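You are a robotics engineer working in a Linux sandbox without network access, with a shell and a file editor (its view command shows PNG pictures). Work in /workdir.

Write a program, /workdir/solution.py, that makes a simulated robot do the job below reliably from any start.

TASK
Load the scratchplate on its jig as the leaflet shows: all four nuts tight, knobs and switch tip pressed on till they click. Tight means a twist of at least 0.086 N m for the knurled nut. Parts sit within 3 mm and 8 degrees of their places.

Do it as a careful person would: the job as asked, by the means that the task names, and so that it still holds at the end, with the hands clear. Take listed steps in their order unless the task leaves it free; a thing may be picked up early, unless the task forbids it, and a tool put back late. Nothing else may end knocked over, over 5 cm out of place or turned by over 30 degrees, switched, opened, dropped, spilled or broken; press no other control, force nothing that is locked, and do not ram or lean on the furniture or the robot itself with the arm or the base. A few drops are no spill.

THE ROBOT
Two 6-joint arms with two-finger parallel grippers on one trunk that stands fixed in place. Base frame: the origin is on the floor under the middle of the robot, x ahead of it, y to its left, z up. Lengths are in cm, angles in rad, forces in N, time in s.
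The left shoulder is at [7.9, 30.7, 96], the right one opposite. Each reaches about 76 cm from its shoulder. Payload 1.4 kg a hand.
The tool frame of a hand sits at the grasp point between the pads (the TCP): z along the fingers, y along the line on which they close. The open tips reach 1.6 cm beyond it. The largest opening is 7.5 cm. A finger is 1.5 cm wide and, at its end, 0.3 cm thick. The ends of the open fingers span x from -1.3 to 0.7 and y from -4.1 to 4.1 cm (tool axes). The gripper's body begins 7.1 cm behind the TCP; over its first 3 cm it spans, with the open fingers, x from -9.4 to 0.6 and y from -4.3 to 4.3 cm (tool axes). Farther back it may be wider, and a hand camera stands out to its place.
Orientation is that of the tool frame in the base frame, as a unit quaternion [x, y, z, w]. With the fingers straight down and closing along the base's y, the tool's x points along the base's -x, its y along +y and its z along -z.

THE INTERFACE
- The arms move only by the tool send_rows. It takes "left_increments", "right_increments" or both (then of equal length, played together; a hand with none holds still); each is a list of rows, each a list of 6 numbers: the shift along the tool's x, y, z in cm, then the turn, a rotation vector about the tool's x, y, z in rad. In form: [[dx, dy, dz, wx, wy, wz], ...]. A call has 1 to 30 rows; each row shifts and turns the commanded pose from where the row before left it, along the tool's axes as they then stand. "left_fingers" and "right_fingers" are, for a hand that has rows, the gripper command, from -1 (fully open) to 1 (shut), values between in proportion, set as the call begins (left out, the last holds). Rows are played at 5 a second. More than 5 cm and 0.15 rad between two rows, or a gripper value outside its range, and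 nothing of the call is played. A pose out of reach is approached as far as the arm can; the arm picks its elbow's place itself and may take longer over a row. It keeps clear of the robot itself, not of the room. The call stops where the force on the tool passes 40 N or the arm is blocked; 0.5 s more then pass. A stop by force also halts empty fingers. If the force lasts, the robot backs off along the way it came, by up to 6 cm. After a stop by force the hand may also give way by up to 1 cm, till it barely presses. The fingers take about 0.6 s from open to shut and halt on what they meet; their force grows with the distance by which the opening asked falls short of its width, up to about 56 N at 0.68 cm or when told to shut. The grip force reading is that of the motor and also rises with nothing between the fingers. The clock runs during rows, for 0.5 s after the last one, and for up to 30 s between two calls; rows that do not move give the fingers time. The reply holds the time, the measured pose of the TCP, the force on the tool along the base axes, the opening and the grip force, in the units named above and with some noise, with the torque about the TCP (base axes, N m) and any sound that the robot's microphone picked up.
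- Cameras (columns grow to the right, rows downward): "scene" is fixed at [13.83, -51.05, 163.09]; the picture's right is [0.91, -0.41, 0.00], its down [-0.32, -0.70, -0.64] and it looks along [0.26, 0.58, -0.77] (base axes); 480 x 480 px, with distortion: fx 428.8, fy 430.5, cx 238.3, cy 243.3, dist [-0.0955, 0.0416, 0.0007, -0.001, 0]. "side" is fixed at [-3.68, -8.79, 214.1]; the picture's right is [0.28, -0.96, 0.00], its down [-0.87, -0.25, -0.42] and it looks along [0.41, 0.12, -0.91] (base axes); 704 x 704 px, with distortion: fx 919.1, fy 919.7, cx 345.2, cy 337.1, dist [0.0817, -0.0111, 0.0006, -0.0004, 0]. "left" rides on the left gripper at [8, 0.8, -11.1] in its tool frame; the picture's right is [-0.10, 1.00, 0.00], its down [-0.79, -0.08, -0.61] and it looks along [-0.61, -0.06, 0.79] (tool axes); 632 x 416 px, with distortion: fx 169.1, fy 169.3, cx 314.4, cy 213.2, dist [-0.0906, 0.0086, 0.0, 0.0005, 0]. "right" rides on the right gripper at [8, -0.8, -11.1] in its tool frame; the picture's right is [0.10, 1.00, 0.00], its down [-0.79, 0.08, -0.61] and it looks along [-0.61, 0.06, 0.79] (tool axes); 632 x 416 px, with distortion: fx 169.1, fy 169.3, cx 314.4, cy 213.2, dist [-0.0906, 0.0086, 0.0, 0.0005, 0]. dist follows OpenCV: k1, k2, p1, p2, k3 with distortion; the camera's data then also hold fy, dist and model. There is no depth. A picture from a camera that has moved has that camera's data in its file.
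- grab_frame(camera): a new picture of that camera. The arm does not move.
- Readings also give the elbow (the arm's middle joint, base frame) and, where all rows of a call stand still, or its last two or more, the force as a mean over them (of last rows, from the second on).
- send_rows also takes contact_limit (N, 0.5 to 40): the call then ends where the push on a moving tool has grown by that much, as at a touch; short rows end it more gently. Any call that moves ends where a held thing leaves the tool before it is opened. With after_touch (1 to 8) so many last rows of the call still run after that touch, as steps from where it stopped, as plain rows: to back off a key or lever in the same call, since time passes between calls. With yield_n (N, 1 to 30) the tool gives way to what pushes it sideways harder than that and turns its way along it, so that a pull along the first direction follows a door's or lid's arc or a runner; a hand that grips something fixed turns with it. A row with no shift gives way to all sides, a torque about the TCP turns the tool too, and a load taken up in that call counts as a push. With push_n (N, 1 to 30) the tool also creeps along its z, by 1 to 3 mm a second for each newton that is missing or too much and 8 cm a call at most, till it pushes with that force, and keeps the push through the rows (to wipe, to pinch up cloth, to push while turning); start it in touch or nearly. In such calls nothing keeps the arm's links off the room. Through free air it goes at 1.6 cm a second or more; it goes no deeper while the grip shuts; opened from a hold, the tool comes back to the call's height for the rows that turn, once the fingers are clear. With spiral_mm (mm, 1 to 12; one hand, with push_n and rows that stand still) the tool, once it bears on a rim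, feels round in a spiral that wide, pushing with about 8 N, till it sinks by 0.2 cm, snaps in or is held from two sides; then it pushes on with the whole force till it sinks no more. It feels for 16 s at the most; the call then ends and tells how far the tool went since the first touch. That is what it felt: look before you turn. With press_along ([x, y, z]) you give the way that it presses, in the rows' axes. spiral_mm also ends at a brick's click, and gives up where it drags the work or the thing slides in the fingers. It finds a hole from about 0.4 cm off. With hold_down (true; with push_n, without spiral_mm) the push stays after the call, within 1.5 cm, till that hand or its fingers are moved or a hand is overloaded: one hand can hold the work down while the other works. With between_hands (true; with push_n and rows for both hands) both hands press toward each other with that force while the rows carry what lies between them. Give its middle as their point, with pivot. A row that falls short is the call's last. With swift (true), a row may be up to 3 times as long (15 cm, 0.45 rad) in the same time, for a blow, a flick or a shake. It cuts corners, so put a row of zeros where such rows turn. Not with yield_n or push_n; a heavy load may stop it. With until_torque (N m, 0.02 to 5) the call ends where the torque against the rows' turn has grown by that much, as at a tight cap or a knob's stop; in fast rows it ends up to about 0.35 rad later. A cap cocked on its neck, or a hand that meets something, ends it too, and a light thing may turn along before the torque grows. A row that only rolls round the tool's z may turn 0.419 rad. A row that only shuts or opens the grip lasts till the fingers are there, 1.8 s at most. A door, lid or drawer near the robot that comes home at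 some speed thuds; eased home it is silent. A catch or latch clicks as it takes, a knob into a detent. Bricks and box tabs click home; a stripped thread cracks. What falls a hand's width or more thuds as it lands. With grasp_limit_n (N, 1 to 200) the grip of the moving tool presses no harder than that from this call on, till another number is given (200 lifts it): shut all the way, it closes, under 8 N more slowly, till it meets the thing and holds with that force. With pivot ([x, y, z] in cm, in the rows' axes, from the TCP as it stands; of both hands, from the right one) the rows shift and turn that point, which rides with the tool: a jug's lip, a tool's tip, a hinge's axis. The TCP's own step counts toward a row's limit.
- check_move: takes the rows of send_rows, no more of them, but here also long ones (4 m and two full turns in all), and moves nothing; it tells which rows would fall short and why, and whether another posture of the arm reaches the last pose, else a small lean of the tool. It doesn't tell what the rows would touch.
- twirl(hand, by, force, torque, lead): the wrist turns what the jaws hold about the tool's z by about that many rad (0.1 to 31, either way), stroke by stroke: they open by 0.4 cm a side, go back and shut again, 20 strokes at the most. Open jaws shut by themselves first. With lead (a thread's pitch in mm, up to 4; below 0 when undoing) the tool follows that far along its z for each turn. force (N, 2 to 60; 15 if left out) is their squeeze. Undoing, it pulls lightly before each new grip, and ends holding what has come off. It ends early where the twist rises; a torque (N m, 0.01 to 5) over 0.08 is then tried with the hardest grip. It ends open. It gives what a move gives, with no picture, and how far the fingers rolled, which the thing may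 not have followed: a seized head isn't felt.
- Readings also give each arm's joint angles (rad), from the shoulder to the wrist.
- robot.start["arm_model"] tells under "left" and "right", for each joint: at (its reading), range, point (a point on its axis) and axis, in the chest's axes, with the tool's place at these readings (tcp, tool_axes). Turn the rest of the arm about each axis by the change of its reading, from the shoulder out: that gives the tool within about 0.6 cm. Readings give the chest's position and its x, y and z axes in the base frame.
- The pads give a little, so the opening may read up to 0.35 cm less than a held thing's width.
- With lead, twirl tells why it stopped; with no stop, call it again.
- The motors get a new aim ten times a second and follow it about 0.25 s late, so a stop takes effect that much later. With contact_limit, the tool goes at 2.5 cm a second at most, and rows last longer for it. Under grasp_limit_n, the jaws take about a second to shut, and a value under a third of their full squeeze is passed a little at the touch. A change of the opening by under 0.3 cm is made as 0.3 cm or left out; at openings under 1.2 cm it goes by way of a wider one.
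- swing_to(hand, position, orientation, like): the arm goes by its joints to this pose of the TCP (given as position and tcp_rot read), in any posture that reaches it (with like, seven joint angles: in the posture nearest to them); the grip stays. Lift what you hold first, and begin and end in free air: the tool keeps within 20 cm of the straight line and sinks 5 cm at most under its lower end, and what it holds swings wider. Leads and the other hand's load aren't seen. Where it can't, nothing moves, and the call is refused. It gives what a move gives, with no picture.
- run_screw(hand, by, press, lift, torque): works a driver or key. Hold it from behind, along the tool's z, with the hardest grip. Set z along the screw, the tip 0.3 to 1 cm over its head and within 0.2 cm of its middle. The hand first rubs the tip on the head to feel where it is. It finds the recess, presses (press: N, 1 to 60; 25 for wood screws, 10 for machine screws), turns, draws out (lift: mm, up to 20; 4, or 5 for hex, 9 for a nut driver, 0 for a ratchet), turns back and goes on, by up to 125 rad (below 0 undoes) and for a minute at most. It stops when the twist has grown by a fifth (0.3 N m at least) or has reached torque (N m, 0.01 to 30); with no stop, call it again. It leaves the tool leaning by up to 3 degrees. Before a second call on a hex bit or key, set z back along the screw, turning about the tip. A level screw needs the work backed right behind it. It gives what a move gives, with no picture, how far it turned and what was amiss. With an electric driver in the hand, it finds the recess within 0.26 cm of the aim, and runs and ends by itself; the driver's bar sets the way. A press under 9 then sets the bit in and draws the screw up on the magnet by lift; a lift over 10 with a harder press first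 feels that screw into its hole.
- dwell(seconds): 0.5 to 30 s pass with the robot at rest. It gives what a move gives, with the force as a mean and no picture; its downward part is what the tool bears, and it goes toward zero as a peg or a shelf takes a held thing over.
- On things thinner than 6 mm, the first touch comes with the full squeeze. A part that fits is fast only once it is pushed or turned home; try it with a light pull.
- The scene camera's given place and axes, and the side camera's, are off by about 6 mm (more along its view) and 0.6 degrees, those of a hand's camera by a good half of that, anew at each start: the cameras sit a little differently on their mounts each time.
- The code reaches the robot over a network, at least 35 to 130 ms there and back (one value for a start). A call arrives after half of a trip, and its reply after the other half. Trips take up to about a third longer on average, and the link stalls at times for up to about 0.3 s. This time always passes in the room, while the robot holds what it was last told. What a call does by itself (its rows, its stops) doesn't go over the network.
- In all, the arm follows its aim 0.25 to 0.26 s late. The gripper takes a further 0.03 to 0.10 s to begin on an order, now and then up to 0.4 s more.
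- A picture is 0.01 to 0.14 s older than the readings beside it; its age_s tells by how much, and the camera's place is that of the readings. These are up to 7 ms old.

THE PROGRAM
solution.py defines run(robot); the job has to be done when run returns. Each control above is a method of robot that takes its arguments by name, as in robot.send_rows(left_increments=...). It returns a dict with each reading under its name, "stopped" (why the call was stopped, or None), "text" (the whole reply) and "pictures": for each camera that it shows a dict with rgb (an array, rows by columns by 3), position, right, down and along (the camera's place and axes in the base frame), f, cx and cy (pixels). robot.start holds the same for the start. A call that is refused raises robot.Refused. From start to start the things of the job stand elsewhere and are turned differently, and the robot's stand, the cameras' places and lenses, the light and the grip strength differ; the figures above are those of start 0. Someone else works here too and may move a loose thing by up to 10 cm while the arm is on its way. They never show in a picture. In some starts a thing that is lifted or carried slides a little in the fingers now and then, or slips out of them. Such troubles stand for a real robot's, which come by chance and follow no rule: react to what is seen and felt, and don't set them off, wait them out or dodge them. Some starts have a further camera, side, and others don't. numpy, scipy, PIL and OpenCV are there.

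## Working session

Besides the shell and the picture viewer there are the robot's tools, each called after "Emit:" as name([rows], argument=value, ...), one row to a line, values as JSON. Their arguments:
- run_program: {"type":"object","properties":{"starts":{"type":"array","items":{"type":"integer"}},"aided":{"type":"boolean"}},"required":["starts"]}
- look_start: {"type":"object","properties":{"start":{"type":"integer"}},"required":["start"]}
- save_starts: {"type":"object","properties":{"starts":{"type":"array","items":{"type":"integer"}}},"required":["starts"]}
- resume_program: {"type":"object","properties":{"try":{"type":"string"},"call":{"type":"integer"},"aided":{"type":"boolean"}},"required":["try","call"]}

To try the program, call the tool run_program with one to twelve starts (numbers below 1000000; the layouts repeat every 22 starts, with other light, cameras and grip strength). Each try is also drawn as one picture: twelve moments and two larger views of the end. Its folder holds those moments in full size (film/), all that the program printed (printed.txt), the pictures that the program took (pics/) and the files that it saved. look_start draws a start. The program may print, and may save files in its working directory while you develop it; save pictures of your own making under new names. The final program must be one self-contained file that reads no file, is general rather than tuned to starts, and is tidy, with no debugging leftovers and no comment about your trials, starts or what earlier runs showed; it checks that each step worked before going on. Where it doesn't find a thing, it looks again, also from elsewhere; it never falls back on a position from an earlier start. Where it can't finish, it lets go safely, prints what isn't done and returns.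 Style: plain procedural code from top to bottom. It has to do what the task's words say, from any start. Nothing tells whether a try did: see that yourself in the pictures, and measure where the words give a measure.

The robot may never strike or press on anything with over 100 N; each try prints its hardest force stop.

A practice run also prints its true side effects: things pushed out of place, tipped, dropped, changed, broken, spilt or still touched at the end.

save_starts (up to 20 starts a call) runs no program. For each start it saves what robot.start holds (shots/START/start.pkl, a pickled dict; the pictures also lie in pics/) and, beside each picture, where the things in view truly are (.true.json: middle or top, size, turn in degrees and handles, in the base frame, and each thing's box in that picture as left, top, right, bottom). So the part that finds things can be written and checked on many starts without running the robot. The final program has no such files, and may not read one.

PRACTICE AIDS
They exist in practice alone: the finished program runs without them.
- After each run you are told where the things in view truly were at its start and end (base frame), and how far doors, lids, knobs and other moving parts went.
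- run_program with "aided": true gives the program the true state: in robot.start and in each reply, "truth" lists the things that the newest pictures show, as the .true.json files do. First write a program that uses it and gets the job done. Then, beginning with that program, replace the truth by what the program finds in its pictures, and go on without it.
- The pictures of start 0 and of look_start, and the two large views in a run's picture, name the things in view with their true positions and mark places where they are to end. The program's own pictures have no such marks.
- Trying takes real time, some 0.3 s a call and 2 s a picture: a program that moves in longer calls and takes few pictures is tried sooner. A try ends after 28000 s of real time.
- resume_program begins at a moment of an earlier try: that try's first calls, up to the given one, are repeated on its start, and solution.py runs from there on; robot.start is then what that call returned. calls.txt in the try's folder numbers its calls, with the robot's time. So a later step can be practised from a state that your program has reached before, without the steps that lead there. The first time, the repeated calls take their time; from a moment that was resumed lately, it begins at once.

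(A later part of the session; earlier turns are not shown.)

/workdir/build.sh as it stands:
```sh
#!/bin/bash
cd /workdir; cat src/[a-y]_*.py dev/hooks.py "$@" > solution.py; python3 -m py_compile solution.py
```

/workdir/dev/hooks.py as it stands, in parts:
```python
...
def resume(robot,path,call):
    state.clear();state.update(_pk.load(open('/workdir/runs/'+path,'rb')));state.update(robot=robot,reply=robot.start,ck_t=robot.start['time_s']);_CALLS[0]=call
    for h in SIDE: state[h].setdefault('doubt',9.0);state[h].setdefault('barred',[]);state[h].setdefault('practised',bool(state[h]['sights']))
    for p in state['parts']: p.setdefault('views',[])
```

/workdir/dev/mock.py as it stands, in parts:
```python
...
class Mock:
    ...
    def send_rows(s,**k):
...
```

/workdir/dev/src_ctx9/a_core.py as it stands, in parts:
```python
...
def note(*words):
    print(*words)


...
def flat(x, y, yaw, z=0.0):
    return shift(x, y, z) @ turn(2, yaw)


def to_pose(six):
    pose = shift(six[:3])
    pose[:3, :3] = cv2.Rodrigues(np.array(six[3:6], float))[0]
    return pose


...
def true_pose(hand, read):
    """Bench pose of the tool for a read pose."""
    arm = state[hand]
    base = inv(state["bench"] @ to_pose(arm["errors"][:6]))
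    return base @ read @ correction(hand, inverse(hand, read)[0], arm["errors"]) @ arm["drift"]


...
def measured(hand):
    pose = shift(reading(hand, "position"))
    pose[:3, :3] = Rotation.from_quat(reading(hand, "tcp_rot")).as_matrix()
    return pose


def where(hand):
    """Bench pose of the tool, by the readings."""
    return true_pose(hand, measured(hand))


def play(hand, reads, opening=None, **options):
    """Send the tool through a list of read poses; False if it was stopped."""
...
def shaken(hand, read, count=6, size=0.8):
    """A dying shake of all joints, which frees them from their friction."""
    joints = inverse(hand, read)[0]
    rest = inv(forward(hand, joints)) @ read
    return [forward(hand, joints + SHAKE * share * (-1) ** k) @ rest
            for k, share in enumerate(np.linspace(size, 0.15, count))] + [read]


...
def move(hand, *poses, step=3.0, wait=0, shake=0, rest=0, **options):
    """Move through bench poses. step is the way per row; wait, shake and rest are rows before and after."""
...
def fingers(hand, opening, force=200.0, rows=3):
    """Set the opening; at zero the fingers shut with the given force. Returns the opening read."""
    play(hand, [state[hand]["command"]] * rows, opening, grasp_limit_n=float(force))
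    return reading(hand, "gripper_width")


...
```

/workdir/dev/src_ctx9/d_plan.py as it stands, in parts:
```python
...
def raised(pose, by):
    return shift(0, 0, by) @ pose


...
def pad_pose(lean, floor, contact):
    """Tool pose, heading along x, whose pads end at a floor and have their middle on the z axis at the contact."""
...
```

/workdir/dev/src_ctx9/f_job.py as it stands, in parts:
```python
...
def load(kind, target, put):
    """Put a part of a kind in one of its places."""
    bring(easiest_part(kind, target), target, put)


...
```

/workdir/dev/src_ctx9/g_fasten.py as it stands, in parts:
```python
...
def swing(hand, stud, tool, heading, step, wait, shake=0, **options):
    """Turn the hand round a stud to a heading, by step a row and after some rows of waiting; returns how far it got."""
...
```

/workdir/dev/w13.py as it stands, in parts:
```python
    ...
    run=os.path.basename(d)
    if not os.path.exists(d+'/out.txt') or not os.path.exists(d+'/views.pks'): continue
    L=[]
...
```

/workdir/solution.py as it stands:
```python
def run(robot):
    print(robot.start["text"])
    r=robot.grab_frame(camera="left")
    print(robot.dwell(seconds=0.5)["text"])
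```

Emit:
resume_program(try="024_start74", call=343, aided=true)

```text
start 74: the program ran to its end; ended at 663 s after 2 calls; force stops 0; side effects: pg nut0 is still touched; picture: runs/025_start74/film.png
truly, at the start (base frame, cm): single-coil pickup middle [38.3, 41.4, 75.0], turned -11.0 degrees; pickup cap middle [25.5, 22.7, 74.9], turned -11.0 degrees; single-coil pickup middle [29.1, 43.4, 75.0], turned 88.0 degrees; pickup cap middle [33.0, 19.4, 74.9], turned -106.0 degrees; single-coil pickup middle [37.3, 27.9, 75.0], turned -3.0 degrees; pickup cap middle [35.0, 14.7, 74.9], turned -83.0 degrees; toggle switch middle [30.6, 25.3, 76.5], turned -31.0 degrees; potentiometer middle [23.8, 32.1, 75.8], turned 3.0 degrees; potentiometer middle [37.8, 8.5, 75.8], turned -67.0 degrees; output jack middle [35.9, 3.5, 75.5], turned 72.0 degrees; tortoiseshell scratchplate middle [52.1, -2.6, 75.3], turned -97.0 degrees; knurled nut middle [29.1, 8.6, 75.5], turned -90.0 degrees; knurled nut middle [29.1, 4.8, 75.5], turned -90.0 degrees; knurled nut middle [29.1, 1.0, 75.5], turned -90.0 degrees; knurled nut middle [29.1, -2.8, 75.5], turned -90.0 degrees; dome knob middle [24.7, -4.7, 74.9], turned -170.0 degrees
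truly, at the end (base frame, cm): single-coil pickup middle [52.2, 30.0, 77.2], turned -90.0 degrees; pickup cap middle [52.2, 24.4, 77.4], turned 90.0 degrees; single-coil pickup middle [52.2, 24.4, 77.2], turned -90.0 degrees; pickup cap middle [52.2, 30.0, 77.4], turned -91.0 degrees; single-coil pickup middle [52.2, 35.6, 77.2], turned -90.0 degrees; pickup cap middle [52.3, 35.6, 77.4], turned -90.0 degrees; toggle switch middle [44.9, 32.8, 77.5], turned -91.0 degrees; potentiometer middle [44.6, 23.2, 77.9], turned -90.0 degrees; potentiometer middle [44.6, 28.0, 77.9], turned -90.0 degrees; output jack middle [46.2, 18.5, 76.9], turned 90.0 degrees; tortoiseshell scratchplate middle [49.8, 28.2, 77.8], turned -90.0 degrees; knurled nut middle [44.9, 32.8, 78.1], turned 139.0 degrees; knurled nut middle [29.1, 4.8, 75.5], turned -90.0 degrees; knurled nut middle [29.1, 1.0, 75.5], turned -90.0 degrees; knurled nut middle [29.1, -2.8, 75.5], turned -90.0 degrees; dome knob middle [24.7, -4.7, 74.9], turned -170.0 degrees
time_s: 662.3
left_position: [45.07, 32.81, 79.59]
left_tcp_rot: [-0.496, 0.867, 0.004, 0.038]
left_ft_force: [0.0, 0.8, 0.4]
left_wrist_torque: [-0.03, 0.05, -0.01]
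left_gripper_width: 1.46
left_finger_force: 54.9
left_joint angles: [-0.145, 0.672, 0.0, 1.67, 0.731, 1.606, 0.894]
left_elbow: [24.3, 32.7, 116.69]
right_position: [28.67, -38.08, 96.68]
right_tcp_rot: [0.001, 1.0, -0.001, 0.0]
right_ft_force: [-0.4, 0.1, 0.5]
right_wrist_torque: [0.01, 0.01, 0.01]
right_gripper_width: 7.5
right_finger_force: 0.2
right_joint angles: [-0.29, 0.042, 0.0, 1.836, 1.264, 1.573, -0.288]
right_elbow: [8.99, -30.89, 122.4]
left joints allow a turn about the tool's z of: [3.142, -1.047]
chest position: [0.0, -0.01, 95.99]
chest axes: [[1.0, 0.0, 0.0], [0.0, 1.0, 0.0], [0.0, 0.0, 1.0]]
stopped in row 7 (left hand): the torque grew by the amount asked; the commanded pose is now the measured one
time_s: 663.4
left_position: [45.07, 32.82, 79.59]
left_tcp_rot: [-0.495, 0.868, 0.005, 0.038]
left_ft_force: [-0.3, -0.1, -0.5]
left_mean force: [-0.32, 0.21, 0.08]
left_wrist_torque: [-0.03, -0.01, -0.05]
left_gripper_width: 1.46
left_finger_force: 55.3
left_joint angles: [-0.145, 0.672, 0.0, 1.67, 0.731, 1.607, 0.892]
left_elbow: [24.3, 32.7, 116.69]
right_position: [28.67, -38.08, 96.68]
right_tcp_rot: [0.001, 1.0, -0.001, 0.0]
right_ft_force: [-0.6, 0.4, -0.3]
right_mean force: [0.16, 0.12, 0.13]
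right_wrist_torque: [0.02, 0.0, 0.01]
right_gripper_width: 7.5
right_finger_force: 0.1
right_joint angles: [-0.29, 0.042, 0.0, 1.836, 1.264, 1.573, -0.288]
right_elbow: [8.99, -30.89, 122.4]
chest position: [0.0, -0.01, 95.99]
chest axes: [[1.0, 0.0, 0.0], [0.0, 1.0, 0.0], [0.0, 0.0, 1.0]]
```

Emit:
resume_program(try="024_start74", call=344, aided=true)

```text
start 74: the program ran to its end; ended at 666 s after 2 calls; force stops 0; side effects: none; picture: runs/026_start74/film.png
truly, at the start (base frame, cm): single-coil pickup middle [38.3, 41.4, 75.0], turned -11.0 degrees; pickup cap middle [25.5, 22.7, 74.9], turned -11.0 degrees; single-coil pickup middle [29.1, 43.4, 75.0], turned 88.0 degrees; pickup cap middle [33.0, 19.4, 74.9], turned -106.0 degrees; single-coil pickup middle [37.3, 27.9, 75.0], turned -3.0 degrees; pickup cap middle [35.0, 14.7, 74.9], turned -83.0 degrees; toggle switch middle [30.6, 25.3, 76.5], turned -31.0 degrees; potentiometer middle [23.8, 32.1, 75.8], turned 3.0 degrees; potentiometer middle [37.8, 8.5, 75.8], turned -67.0 degrees; output jack middle [35.9, 3.5, 75.5], turned 72.0 degrees; tortoiseshell scratchplate middle [52.1, -2.6, 75.3], turned -97.0 degrees; knurled nut middle [29.1, 8.6, 75.5], turned -90.0 degrees; knurled nut middle [29.1, 4.8, 75.5], turned -90.0 degrees; knurled nut middle [29.1, 1.0, 75.5], turned -90.0 degrees; knurled nut middle [29.1, -2.8, 75.5], turned -90.0 degrees; dome knob middle [24.7, -4.7, 74.9], turned -170.0 degrees
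truly, at the end (base frame, cm): single-coil pickup middle [52.2, 30.0, 77.2], turned -90.0 degrees; pickup cap middle [52.2, 24.4, 77.4], turned 90.0 degrees; single-coil pickup middle [52.2, 24.4, 77.2], turned -90.0 degrees; pickup cap middle [52.2, 30.0, 77.4], turned -91.0 degrees; single-coil pickup middle [52.2, 35.6, 77.2], turned -90.0 degrees; pickup cap middle [52.3, 35.6, 77.4], turned -90.0 degrees; toggle switch middle [44.9, 32.8, 77.5], turned -91.0 degrees; potentiometer middle [44.6, 23.2, 77.9], turned -90.0 degrees; potentiometer middle [44.6, 28.0, 77.9], turned -90.0 degrees; output jack middle [46.2, 18.5, 76.9], turned 90.0 degrees; tortoiseshell scratchplate middle [49.8, 28.2, 77.7], turned -90.0 degrees; knurled nut middle [44.9, 32.8, 78.1], turned 139.0 degrees; knurled nut middle [29.1, 4.8, 75.5], turned -90.0 degrees; knurled nut middle [29.1, 1.0, 75.5], turned -90.0 degrees; knurled nut middle [29.1, -2.8, 75.5], turned -90.0 degrees; dome knob middle [24.7, -4.7, 74.9], turned -170.0 degrees
time_s: 664.8
left_position: [45.41, 33.61, 79.92]
left_tcp_rot: [-0.619, 0.785, 0.018, 0.033]
left_ft_force: [1.6, 1.0, 0.0]
left_wrist_torque: [-0.01, 0.01, 0.01]
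left_gripper_width: 2.44
left_finger_force: 0.0
left_joint angles: [-0.166, 0.665, 0.0, 1.667, 0.768, 1.635, 1.166]
left_elbow: [24.0, 33.0, 116.79]
right_position: [28.67, -38.08, 96.68]
right_tcp_rot: [0.001, 1.0, -0.001, 0.0]
right_ft_force: [-0.4, 0.1, 0.5]
right_wrist_torque: [0.01, 0.01, 0.01]
right_gripper_width: 7.5
right_finger_force: 0.2
right_joint angles: [-0.29, 0.042, 0.0, 1.836, 1.264, 1.573, -0.288]
right_elbow: [8.99, -30.89, 122.4]
left joints allow a turn about the tool's z of: [3.316, -0.873]
chest position: [0.0, -0.01, 95.99]
chest axes: [[1.0, 0.0, 0.0], [0.0, 1.0, 0.0], [0.0, 0.0, 1.0]]
time_s: 665.9
left_position: [45.41, 33.61, 79.92]
left_tcp_rot: [-0.619, 0.785, 0.018, 0.033]
left_ft_force: [2.2, -0.2, -1.1]
left_mean force: [1.35, 0.11, -0.6]
left_wrist_torque: [-0.02, 0.02, 0.02]
left_gripper_width: 2.44
left_finger_force: 0.0
left_joint angles: [-0.166, 0.665, 0.0, 1.667, 0.768, 1.635, 1.166]
left_elbow: [24.0, 33.0, 116.79]
right_position: [28.67, -38.08, 96.68]
right_tcp_rot: [0.001, 1.0, -0.001, 0.0]
right_ft_force: [-0.9, -1.3, 0.5]
right_mean force: [-0.21, 0.15, -0.08]
right_wrist_torque: [0.02, 0.01, 0.02]
right_gripper_width: 7.5
right_finger_force: 0.1
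right_joint angles: [-0.29, 0.042, 0.0, 1.836, 1.264, 1.573, -0.288]
right_elbow: [8.99, -30.89, 122.4]
chest position: [0.0, -0.01, 95.99]
chest axes: [[1.0, 0.0, 0.0], [0.0, 1.0, 0.0], [0.0, 0.0, 1.0]]
```

Emit:
resume_program(try="024_start74", call=342, aided=true)

```text
start 74: the program ran to its end; ended at 661 s after 2 calls; force stops 0; side effects: none; picture: runs/027_start74/film.png
truly, at the start (base frame, cm): single-coil pickup middle [38.3, 41.4, 75.0], turned -11.0 degrees; pickup cap middle [25.5, 22.7, 74.9], turned -11.0 degrees; single-coil pickup middle [29.1, 43.4, 75.0], turned 88.0 degrees; pickup cap middle [33.0, 19.4, 74.9], turned -106.0 degrees; single-coil pickup middle [37.3, 27.9, 75.0], turned -3.0 degrees; pickup cap middle [35.0, 14.7, 74.9], turned -83.0 degrees; toggle switch middle [30.6, 25.3, 76.5], turned -31.0 degrees; potentiometer middle [23.8, 32.1, 75.8], turned 3.0 degrees; potentiometer middle [37.8, 8.5, 75.8], turned -67.0 degrees; output jack middle [35.9, 3.5, 75.5], turned 72.0 degrees; tortoiseshell scratchplate middle [52.1, -2.6, 75.3], turned -97.0 degrees; knurled nut middle [29.1, 8.6, 75.5], turned -90.0 degrees; knurled nut middle [29.1, 4.8, 75.5], turned -90.0 degrees; knurled nut middle [29.1, 1.0, 75.5], turned -90.0 degrees; knurled nut middle [29.1, -2.8, 75.5], turned -90.0 degrees; dome knob middle [24.7, -4.7, 74.9], turned -170.0 degrees
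truly, at the end (base frame, cm): single-coil pickup middle [52.2, 30.0, 77.2], turned -90.0 degrees; pickup cap middle [52.2, 24.4, 77.4], turned 89.0 degrees; single-coil pickup middle [52.2, 24.4, 77.2], turned -90.0 degrees; pickup cap middle [52.2, 30.0, 77.4], turned -91.0 degrees; single-coil pickup middle [52.2, 35.6, 77.2], turned -90.0 degrees; pickup cap middle [52.3, 35.6, 77.4], turned -90.0 degrees; toggle switch middle [44.9, 32.8, 77.5], turned -91.0 degrees; potentiometer middle [44.5, 23.2, 77.9], turned -90.0 degrees; potentiometer middle [44.6, 28.0, 77.9], turned -90.0 degrees; output jack middle [46.1, 18.5, 76.9], turned 90.0 degrees; tortoiseshell scratchplate middle [49.8, 28.3, 77.7], turned -90.0 degrees; knurled nut middle [44.9, 32.8, 78.1], turned 156.0 degrees; knurled nut middle [29.1, 4.8, 75.5], turned -90.0 degrees; knurled nut middle [29.1, 1.0, 75.5], turned -90.0 degrees; knurled nut middle [29.1, -2.8, 75.5], turned -90.0 degrees; dome knob middle [24.7, -4.7, 74.9], turned -170.0 degrees
time_s: 659.8
left_position: [44.97, 33.07, 79.58]
left_tcp_rot: [-0.617, 0.786, 0.016, 0.031]
left_ft_force: [0.1, 0.4, 1.1]
left_wrist_torque: [-0.05, 0.03, 0.01]
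left_gripper_width: 2.44
left_finger_force: 0.0
left_joint angles: [-0.159, 0.656, 0.0, 1.698, 0.747, 1.628, 1.173]
left_elbow: [23.9, 32.9, 116.89]
right_position: [28.67, -38.08, 96.68]
right_tcp_rot: [0.001, 1.0, -0.001, 0.0]
right_ft_force: [-0.4, 0.1, 0.5]
right_wrist_torque: [0.01, 0.01, 0.01]
right_gripper_width: 7.5
right_finger_force: 0.2
right_joint angles: [-0.29, 0.042, 0.0, 1.836, 1.264, 1.573, -0.288]
right_elbow: [8.99, -30.89, 122.4]
left joints allow a turn about the tool's z of: [3.316, -0.873]
chest position: [0.0, -0.01, 95.99]
chest axes: [[1.0, 0.0, 0.0], [0.0, 1.0, 0.0], [0.0, 0.0, 1.0]]
time_s: 660.9
left_position: [44.97, 33.07, 79.58]
left_tcp_rot: [-0.617, 0.786, 0.016, 0.031]
left_ft_force: [0.8, -0.7, 0.0]
left_mean force: [-0.16, -0.42, 0.54]
left_wrist_torque: [-0.06, 0.04, 0.02]
left_gripper_width: 2.44
left_finger_force: 0.0
left_joint angles: [-0.159, 0.656, 0.0, 1.698, 0.747, 1.628, 1.173]
left_elbow: [23.9, 32.9, 116.89]
right_position: [28.67, -38.08, 96.68]
right_tcp_rot: [0.001, 1.0, -0.001, 0.0]
right_ft_force: [-0.9, -1.3, 0.5]
right_mean force: [-0.18, 0.15, -0.08]
right_wrist_torque: [0.02, 0.01, 0.02]
right_gripper_width: 7.5
right_finger_force: 0.1
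right_joint angles: [-0.29, 0.042, 0.0, 1.836, 1.264, 1.573, -0.288]
right_elbow: [8.99, -30.89, 122.4]
chest position: [0.0, -0.01, 95.99]
chest axes: [[1.0, 0.0, 0.0], [0.0, 1.0, 0.0], [0.0, 0.0, 1.0]]
```

```bash
cd /workdir && python3 - <<'E'
import pickle,glob,numpy as np,re
np.set_printoptions(precision=3,suppress=True,linewidth=200)
for run in ('024_start74','024_start76','024_start70'):
  for f in sorted(glob.glob('runs/%s/ck*.pkl'%run),key=lambda s:int(re.findall(r'ck(\d+)',s)[0]))[6:15]:
    print(f,pickle.load(open(f,'rb'))['left']['lead'])
E
grep -B3 -A1 "tighten.* 0.0 " runs/02[34]_*/out.txt | grep -v "^--" | sed -E 's/runs\/(...)_start//; s/\/out.txt//; s/  +/ /g' | cut -c1-130 | head -70
```

```text
runs/024_start74/ck186.pkl [ 0.024  0.098  0.173 -0.001 -0.003 -0.   ]
runs/024_start74/ck219.pkl [ 0.001  0.196  0.17  -0.003  0.001 -0.001]
runs/024_start74/ck239.pkl [-0.027  0.276  0.148 -0.     0.    -0.001]
runs/024_start74/ck260.pkl [-0.034  0.335  0.165 -0.002 -0.003 -0.001]
runs/024_start74/ck283.pkl [ 0.091  0.332  0.276 -0.003 -0.002 -0.002]
runs/024_start76/ck219.pkl [ 0.013 -0.12  -0.153  0.001 -0.001  0.001]
runs/024_start76/ck290.pkl [ 0.08  -0.183 -0.129  0.002  0.001  0.005]
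runs/024_start76/ck311.pkl [ 0.045 -0.137 -0.162  0.002  0.001  0.005]
runs/024_start76/ck474.pkl [ 0.204 -0.046  0.086 -0.001 -0.003  0.008]
runs/024_start76/ck545.pkl [ 0.422 -0.285 -0.038 -0.003 -0.003  0.005]
runs/024_start76/ck613.pkl [ 0.5   -0.373 -0.122  0.005 -0.006  0.004]
runs/024_start76/ck680.pkl [-0.148  0.042 -0.011 -0.003 -0.003  0.006]
runs/024_start76/ck745.pkl [-0.045 -0.105  0.056  0.003 -0.004  0.006]
runs/024_start76/ck820.pkl [ 0.15  -0.038 -0.033  0.002 -0.003  0.001]
runs/024_start70/ck214.pkl [ 0.11  -0.004 -0.032 -0.002  0.002 -0.001]
runs/024_start70/ck257.pkl [ 0.175  0.033 -0.075 -0.004 -0.001 -0.001]
runs/024_start70/ck273.pkl [ 0.167 -0.003 -0.146 -0.003  0.002 -0.002]
runs/024_start70/ck302.pkl [ 0.145  0.057 -0.149 -0.005  0.    -0.001]
runs/024_start70/ck448.pkl [ 0.205 -0.041 -0.101 -0.004 -0.003 -0.   ]
runs/024_start70/ck514.pkl [ 0.23  -0.035 -0.162 -0.002 -0.004 -0.003]
runs/024_start70/ck579.pkl [-0.204 -0.059 -0.079  0.001  0.004  0.006]
runs/024_start70/ck652.pkl [-0.082  0.032 -0.211 -0.    -0.004 -0.001]
runs/024_start70/ck765.pkl [ 0.019 -0.116  0.043  0.004 -0.001  0.003]
44-[534 1184s] nut at 4.45 0.577 (100, 100) ('T', [-3.7, -9.5], -166.0, 0, [4.3, 4.7])
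44-[570 1300s] TEXT send_rows stopped in row 9 (left hand): the held thing left the tool; the commanded pose is now the measured o
44-[576 1319s] TEXT send_rows stopped in row 16 (left hand): the held thing left the tool; the commanded pose is now the measured 
44:[576 1324s] tighten 1.598 False 0.0 -0.02 [-0. 0. 0.]
44-[578 1327s] TEXT send_rows stopped in row 6 (left hand): the torque grew by the amount asked; the commanded pose is now the mea
48-[867 1785s] nut at 3.8 0.484 (91, 93) ('T', [-3.7, -9.5], -95.0, 0, [3.8, 4.3])
48-[867 1785s] arc [0. 0.5 0. ] 0.517 -1.083
48-[869 1789s] nut at 3.9 0.516 (93, 93) ('T', [-3.7, -9.5], -95.0, 0, [3.8, 4.3])
48:[871 1795s] tighten 1.6 False 0.0 -0.01 [ 0.047 0.456 -0.306]
48:[873 1804s] tighten 1.6 False 0.0 0.06 [-0.363 0.526 -0.376]
48-[875 1808s] TEXT send_rows stopped in row 7 (left hand): the torque grew by the amount asked; the commanded pose is now the mea
70-[727 1496s] nut at 3.9 0.482 (93, 93) ('T', [-3.6, -9.5], 164.0, 0, [3.9, 4.3])
70-[737 1517s] TEXT send_rows stopped in row 8 (left hand): the torque grew by the amount asked; the commanded pose is now the mea
70-[737 1520s] tighten 0.306 True 1.43 -0.02 [-0. -0. 0.]
70:[739 1527s] tighten 1.6 False 0.0 0.02 [-0.769 -0.408 -0.019]
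70:[741 1535s] tighten 1.6 False 0.0 0.05 [-0.809 -0.458 -0.099]
70:[743 1543s] tighten 1.6 False 0.0 0.1 [-0.919 -0.358 -0.209]
70:[745 1551s] tighten 1.6 False 0.0 0.02 [-0.919 -0.408 -0.199]
70-[749 1556s] nut at 3.8 0.467 (51, 55) ('T', [-3.7, -9.5], -78.0, 0, [3.8, 4.3])
70-[749 1556s] arc [0. 0.5 0. ] 0.52 -1.08
70-[753 1565s] nut at 3.8 0.438 (91, 93) ('T', [-3.7, -9.5], -78.0, 0, [3.8, 4.3])
70-[757 1570s] TEXT send_rows stopped in row 7 (left hand): the held thing left the tool; the commanded pose is now the measured o
70:[757 1573s] tighten 0.164 False 0.0 0.01 [-0. -0. 0.]
70-[759 1575s] TEXT send_rows stopped in row 8 (left hand): the torque grew by the amount asked; the commanded pose is now the mea
71-[554 1169s] nut at 4.45 0.576 (94, 95) ('T', [-3.7, -9.5], -177.0, 0, [4.3, 4.7])
71-[600 1303s] TEXT send_rows stopped in row 7 (left hand): the torque grew by the amount asked; the commanded pose is now the mea
71-[600 1305s] tighten 0.024 True 1.46 -0.2 [-0. 0. 0.]
71:[602 1313s] tighten 1.6 False 0.0 0.08 [ 0.229 0.399 -0.367]
71:[604 1322s] tighten 1.6 False 0.0 0.07 [ 0.229 0.339 -0.377]
71-[606 1326s] TEXT send_rows stopped in row 1 (left hand): the held thing left the tool; the commanded pose is now the measured o
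71:[606 1327s] tighten 0.006 False 0.0 0.01 [-0. 0. 0.]
71-[608 1330s] TEXT send_rows stopped in row 7 (left hand): the torque grew by the amount asked; the commanded pose is now the mea
74-[341 656s] tighten 1.6 False 1.44 0.1 [ 0.099 -0.021 0.002]
74-[343 660s] TEXT send_rows stopped in row 7 (left hand): the torque grew by the amount asked; the commanded pose is now the meas
74-[343 662s] tighten 0.293 True 1.46 -0.03 [0. 0. 0.]
74:[345 669s] tighten 1.6 False 0.0 0.04 [-0.361 -0.801 -0.288]
74:[347 676s] tighten 1.6 False 0.0 0.01 [-0.421 -0.491 -0.448]
74:[349 684s] tighten 1.6 False 0.0 0.05 [-0.381 -0.561 -0.428]
74:[351 691s] tighten 1.6 False 0.0 0.04 [-0.311 -0.581 -0.428]
74-[355 696s] nut at 4.55 0.153 (106, 107) ('T', [-5.0, 4.6], 140.0, 4, [4.8, 5.4])
76-[599 1215s] tighten 1.6 False 1.44 0.04 [ 0.182 -0.049 -0.236]
76-[601 1219s] TEXT send_rows stopped in row 16 (left hand): the torque grew by the amount asked; the commanded pose is now the me
76-[601 1226s] tighten 1.53 True 1.41 -0.02 [-0. 0. -0.]
76:[603 1234s] tighten 1.6 False 0.0 0.02 [-1.238 0.231 -0.066]
76:[605 1242s] tighten 1.6 False 0.0 0.05 [-0.988 0.621 -0.096]
76-[607 1250s] tighten 1.6 False 0.04 0.02 [-1.148 0.391 -0.086]
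76-[804 1788s] TEXT send_rows stopped in row 7 (left hand): the held thing left the tool; the commanded pose is now the measured o
76-[808 1800s] TEXT send_rows stopped in row 7 (left hand): the held thing left the tool; the commanded pose is now the measured o
76-[810 1805s] TEXT send_rows stopped in row 16 (left hand): the held thing left the tool; the commanded pose is now the measured 
76:[810 1810s] tighten 1.592 False 0.0 0.07 [-0. 0. -0.]
76-[812 1813s] TEXT send_rows stopped in row 6 (left hand): the torque grew by the amount asked; the commanded pose is now the mea
87-[345 655s] nut at 3.75 0.449 (62, 62) ('T', [-4.9, 4.8], -159.0, 0, [4.3, 4.7])
87-[376 762s] tighten 1.6 False 1.46 0.08 [ 0.152 -0.104 0.025]
87-[378 765s] TEXT send_rows stopped in row 16 (left hand): the torque grew by the amount asked; the commanded pose is now the mea
87:[378 773s] tighten 1.571 True 1.43 0.0 [-0. 0. -0.]
87-[380 777s] TEXT send_rows stopped in row 8 (left hand): the torque grew by the amount asked; the commanded pose is now the meas
```

```bash
cd /workdir && cat > dev/x2.py <<'E'
def main(robot):
    resume(robot,'024_start74/ck283.pkl',343)
    h='left';arm=state[h];arm.update(command=measured(h),aim=where(h),lead=np.zeros(6),held=None)
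    fingers(h,2.4,rows=5);note('open',lag(h))
    move(h,arm['aim'],shake=6);note('shake',lag(h))
    move(h,raised(arm['aim'],3),shake=6);note('up',lag(h))
    stud=STUDS[0]
    for lean in (0.1,0.5):
        tool=pad_pose(lean,PLATE_TOP+3,PLATE_TOP+3.4);first,last=1.0,-1.1
        move(h,flat(*stud,first)@tool,shake=6);note('start',lean,lag(h))
        for step in (0.3,0.14):
            for k in range(8):
                swing(h,stud,tool,last,step,1)
                swing(h,stud,tool,first,step,1,3);a=lag(h)
                if k%2: move(h,arm['aim'],shake=6);note('stroke',step,k,a,lag(h))
E
./build.sh dev/x2.py
```

```text
(no output)
```

Emit:
resume_program(try="024_start74", call=343)

```text
start 74: the program ran to its end; ended at 929 s after 85 calls; force stops 0; side effects: none; picture: runs/028_start74/film.png
truly, at the start (base frame, cm): single-coil pickup middle [38.3, 41.4, 75.0], turned -11.0 degrees; pickup cap middle [25.5, 22.7, 74.9], turned -11.0 degrees; single-coil pickup middle [29.1, 43.4, 75.0], turned 88.0 degrees; pickup cap middle [33.0, 19.4, 74.9], turned -106.0 degrees; single-coil pickup middle [37.3, 27.9, 75.0], turned -3.0 degrees; pickup cap middle [35.0, 14.7, 74.9], turned -83.0 degrees; toggle switch middle [30.6, 25.3, 76.5], turned -31.0 degrees; potentiometer middle [23.8, 32.1, 75.8], turned 3.0 degrees; potentiometer middle [37.8, 8.5, 75.8], turned -67.0 degrees; output jack middle [35.9, 3.5, 75.5], turned 72.0 degrees; tortoiseshell scratchplate middle [52.1, -2.6, 75.3], turned -97.0 degrees; knurled nut middle [29.1, 8.6, 75.5], turned -90.0 degrees; knurled nut middle [29.1, 4.8, 75.5], turned -90.0 degrees; knurled nut middle [29.1, 1.0, 75.5], turned -90.0 degrees; knurled nut middle [29.1, -2.8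, 75.5], turned -90.0 degrees; dome knob middle [24.7, -4.7, 74.9], turned -170.0 degrees
truly, at the end (base frame, cm): single-coil pickup middle [52.2, 30.0, 77.2], turned -90.0 degrees; pickup cap middle [52.2, 24.4, 77.4], turned 90.0 degrees; single-coil pickup middle [52.2, 24.4, 77.2], turned -90.0 degrees; pickup cap middle [52.2, 30.0, 77.4], turned -91.0 degrees; single-coil pickup middle [52.2, 35.6, 77.2], turned -90.0 degrees; pickup cap middle [52.3, 35.6, 77.4], turned -90.0 degrees; toggle switch middle [44.9, 32.7, 77.5], turned -91.0 degrees; potentiometer middle [44.6, 23.2, 77.9], turned -90.0 degrees; potentiometer middle [44.6, 28.0, 77.9], turned -90.0 degrees; output jack middle [46.2, 18.5, 76.9], turned 90.0 degrees; tortoiseshell scratchplate middle [49.8, 28.2, 77.7], turned -90.0 degrees; knurled nut middle [44.9, 32.7, 78.1], turned 139.0 degrees; knurled nut middle [29.1, 4.8, 75.5], turned -90.0 degrees; knurled nut middle [29.1, 1.0, 75.5], turned -90.0 degrees; knurled nut middle [29.1, -2.8, 75.5], turned -90.0 degrees; dome knob middle [24.7, -4.7, 74.9], turned -170.0 degrees
```

```bash
cd /workdir && cat runs/028_start74/out.txt
```

```text
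[344 664s] open [-0.07 -0.06 -0.05  0.    0.   -0.  ]
[345 666s] shake [-0.03  -0.13   0.03  -0.001  0.002  0.002]
[346 668s] up [-0.03  -0.022 -0.     0.002  0.001  0.002]
[347 671s] start 0.1 [-0.126 -0.127 -0.057 -0.001  0.005 -0.002]
[352 683s] stroke 0.3 1 [ 0.034 -0.167  0.063  0.004  0.    -0.003] [ 0.024 -0.127  0.063  0.002  0.001 -0.001]
[357 696s] stroke 0.3 3 [ 0.044 -0.167  0.043  0.003 -0.001 -0.001] [ 0.024 -0.177 -0.007 -0.003  0.001 -0.001]
[362 709s] stroke 0.3 5 [-0.036 -0.187 -0.077 -0.002 -0.001 -0.001] [ 0.114 -0.227  0.083  0.003 -0.001 -0.001]
[367 722s] stroke 0.3 7 [ 0.064 -0.287  0.063 -0.002 -0.005  0.004] [ 0.104 -0.237  0.003 -0.     0.    -0.001]
[372 741s] stroke 0.14 1 [ 0.114 -0.297 -0.037 -0.001  0.002 -0.001] [ 0.084 -0.267 -0.037 -0.002  0.004 -0.001]
[377 760s] stroke 0.14 3 [ 0.264 -0.177  0.013 -0.     0.    -0.001] [ 0.254 -0.227 -0.037 -0.003 -0.004 -0.   ]
[382 779s] stroke 0.14 5 [ 0.394 -0.227 -0.027 -0.     0.    -0.002] [ 0.304 -0.247 -0.077 -0.003  0.001 -0.001]
[387 798s] stroke 0.14 7 [ 0.434 -0.237 -0.027 -0.006  0.002 -0.   ] [ 0.364 -0.247 -0.087 -0.005  0.004 -0.   ]
[388 801s] start 0.5 [ 0.462 -0.173 -0.069 -0.005 -0.002 -0.   ]
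[393 814s] stroke 0.3 1 [ 0.342 -0.313 -0.099 -0.002  0.006  0.   ] [ 0.292 -0.283 -0.079  0.001  0.001  0.001]
[398 827s] stroke 0.3 3 [ 0.372 -0.283 -0.039 -0.002  0.006  0.003] [ 0.382 -0.253  0.061 -0.003  0.003  0.002]
[403 840s] stroke 0.3 5 [ 0.302 -0.303  0.061 -0.004  0.005  0.001] [ 0.352 -0.293  0.131 -0.004  0.005  0.002]
[408 852s] stroke 0.3 7 [ 0.392 -0.273  0.181  0.     0.007  0.004] [ 0.302 -0.313  0.171 -0.006  0.001  0.005]
[413 872s] stroke 0.14 1 [ 0.372 -0.293  0.191 -0.003  0.003  0.002] [ 0.312 -0.283  0.181 -0.005  0.004  0.005]
[418 891s] stroke 0.14 3 [ 0.412 -0.283  0.211 -0.006  0.003  0.006] [ 0.382 -0.303  0.221 -0.006  0.003  0.007]
[423 910s] stroke 0.14 5 [ 0.442 -0.233  0.201 -0.006  0.006  0.006] [ 0.382 -0.103  0.271 -0.011  0.003  0.007]
[428 929s] stroke 0.14 7 [ 0.532 -0.183  0.221 -0.002  0.005  0.009] [ 0.492 -0.103  0.291 -0.006  0.003  0.007]
[428 929s] real 139.67 cpu 0.644 rss 93
```

```bash
cd /workdir && cat > dev/x2.py <<'E'
def main(robot):
    resume(robot,'024_start74/ck283.pkl',343)
    h='left';arm=state[h];arm.update(command=measured(h),aim=where(h),lead=np.zeros(6),held=None)
    fingers(h,2.4,rows=5)
    move(h,raised(arm['aim'],6),shake=6);note('up',lag(h))
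    def raw(row,n):
        for k in range(n): state['reply']=robot.send_rows(left_increments=[row]*30);
        arm['command']=arm['command']@np.linalg.matrix_power(to_pose(row),30*n)
        arm['aim']=true_pose(h,arm['command']);move(h,arm['aim'],shake=6);note(row,n,lag(h))
    raw([0,0,0,0,0,0],10)
    raw([0.004,0,0,0,0,0],10)
    raw([0,0,0,0,0,0.0004],5)
    raw([0,0,0,0,0,0.00004],15)
    for k in range(6):
        for j in range(5): play(h,shaken(h,arm['command'],28,0.8))
        move(h,arm['aim'],shake=6);note('shakes',lag(h))
    for k in range(6):
        for j in range(5): state['reply']=robot.send_rows(left_increments=([[0,0,0,0,0,0.125]]*5+[[0,0,0,0,0,-0.125]]*5)*3)
        move(h,arm['aim'],shake=6);note('rolls',lag(h))
    for k in range(6):
        for j in range(5): state['reply']=robot.send_rows(left_increments=([[0,1,0,0,0,0]]*5+[[0,-1,0,0,0,0]]*5)*3)
        move(h,arm['aim'],shake=6);note('shifts',lag(h))
E
./build.sh dev/x2.py
```

```text
(no output)
```

Emit:
resume_program(try="024_start74", call=343)

```text
start 74: the program ran to its end; ended at 1287 s after 107 calls; force stops 0; side effects: none; picture: runs/029_start74/film.png
truly, at the start (base frame, cm): single-coil pickup middle [38.3, 41.4, 75.0], turned -11.0 degrees; pickup cap middle [25.5, 22.7, 74.9], turned -11.0 degrees; single-coil pickup middle [29.1, 43.4, 75.0], turned 88.0 degrees; pickup cap middle [33.0, 19.4, 74.9], turned -106.0 degrees; single-coil pickup middle [37.3, 27.9, 75.0], turned -3.0 degrees; pickup cap middle [35.0, 14.7, 74.9], turned -83.0 degrees; toggle switch middle [30.6, 25.3, 76.5], turned -31.0 degrees; potentiometer middle [23.8, 32.1, 75.8], turned 3.0 degrees; potentiometer middle [37.8, 8.5, 75.8], turned -67.0 degrees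; output jack middle [35.9, 3.5, 75.5], turned 72.0 degrees; tortoiseshell scratchplate middle [52.1, -2.6, 75.3], turned -97.0 degrees; knurled nut middle [29.1, 8.6, 75.5], turned -90.0 degrees; knurled nut middle [29.1, 4.8, 75.5], turned -90.0 degrees; knurled nut middle [29.1, 1.0, 75.5], turned -90.0 degrees; knurled nut middle [29.1, -2.8, 75.5], turned -90.0 degrees; dome knob middle [24.7, -4.7, 74.9], turned -170.0 degrees
truly, at the end (base frame, cm): single-coil pickup middle [52.2, 30.0, 77.2], turned -90.0 degrees; pickup cap middle [52.2, 24.4, 77.4], turned 90.0 degrees; single-coil pickup middle [52.2, 24.4, 77.2], turned -90.0 degrees; pickup cap middle [52.2, 30.0, 77.4], turned -91.0 degrees; single-coil pickup middle [52.2, 35.6, 77.2], turned -90.0 degrees; pickup cap middle [52.3, 35.6, 77.4], turned -90.0 degrees; toggle switch middle [44.9, 32.7, 77.5], turned -91.0 degrees; potentiometer middle [44.6, 23.2, 77.9], turned -90.0 degrees; potentiometer middle [44.6, 28.0, 77.9], turned -90.0 degrees; output jack middle [46.2, 18.5, 76.9], turned 90.0 degrees; tortoiseshell scratchplate middle [49.8, 28.2, 77.7], turned -90.0 degrees; knurled nut middle [44.9, 32.7, 78.1], turned 139.0 degrees; knurled nut middle [29.1, 4.8, 75.5], turned -90.0 degrees; knurled nut middle [29.1, 1.0, 75.5], turned -90.0 degrees; knurled nut middle [29.1, -2.8, 75.5], turned -90.0 degrees; dome knob middle [24.7, -4.7, 74.9], turned -170.0 degrees
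                                                                                    ^^^^^^^^^^^^^^^^^^^^^^^^^^^^^^^^^^^^
RuntimeError: dev time limit
```

```bash
cd /workdir && cat runs/029_start74/out.txt
```

```text
[345 667s] up [ 0.008 -0.083  0.078  0.003 -0.001 -0.   ]
[356 734s] [0, 0, 0, 0, 0, 0] 10 [-0.002 -0.023 -0.002  0.003 -0.001  0.002]
[367 802s] [0.004, 0, 0, 0, 0, 0] 10 [-0.567 -1.006 -0.026  0.004  0.005  0.004]
[373 837s] [0, 0, 0, 0, 0, 0.0004] 5 [-0.637 -1.136 -0.096 -0.002  0.004  0.007]
[389 937s] [0, 0, 0, 0, 0, 4e-05] 15 [-0.627 -1.146 -0.096  0.002  0.004  0.025]
[395 971s] shakes [-0.697 -1.036 -0.076  0.003  0.002  0.027]
[401 1005s] shakes [-0.787 -0.996 -0.066 -0.001  0.002  0.031]
[407 1039s] shakes [-0.917 -0.936 -0.136 -0.006  0.004  0.027]
[413 1073s] shakes [-1.037 -0.906 -0.046 -0.006 -0.001  0.03 ]
[419 1107s] shakes [-0.997 -0.866  0.024 -0.004  0.     0.032]
[425 1141s] shakes [-1.057 -0.746  0.034 -0.009  0.     0.033]
[431 1176s] rolls [-1.007 -0.676  0.024 -0.005 -0.002  0.033]
[437 1211s] rolls [-1.067 -0.676  0.004 -0.008 -0.002  0.03 ]
[443 1246s] rolls [-1.067 -0.726 -0.006 -0.007  0.001  0.03 ]
[449 1280s] rolls [-1.117 -0.716  0.054 -0.009  0.     0.033]
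[450 1280s] Traceback (most recent call last):
  File "solution.py", line 2637, in run
    try: main(_Spy(robot))
         ~~~~^^^^^^^^^^^^^
  File "solution.py", line 2672, in main
    for j in range(5): state['reply']=robot.send_rows(left_increments=([[0,0,0,0,0,0.125]]*5+[[0,0,0,0,0,-0.125]]*5)*3)
                                      ~~~~~~~~~~~~~~~^^^^^^^^^^^^^^^^^^^^^^^^^^^^^^^^^^^^^^^^^^^^^^^^^^^^^^^^^^^^^^^^^^
  File "solution.py", line 2617, in g
    if x.get('time_s',0)>LIMIT[0] or x.get('time_s',0)>state.get('ck_t',0)+LIMIT[1]: raise RuntimeError('dev time limit')
                                                                                     ^^^^^^^^^^^^^^^^^^^^^^^^^^^^^^^^^^^^
RuntimeError: dev time limit

[450 1280s] real 308.808 cpu 0.575 rss 93
```

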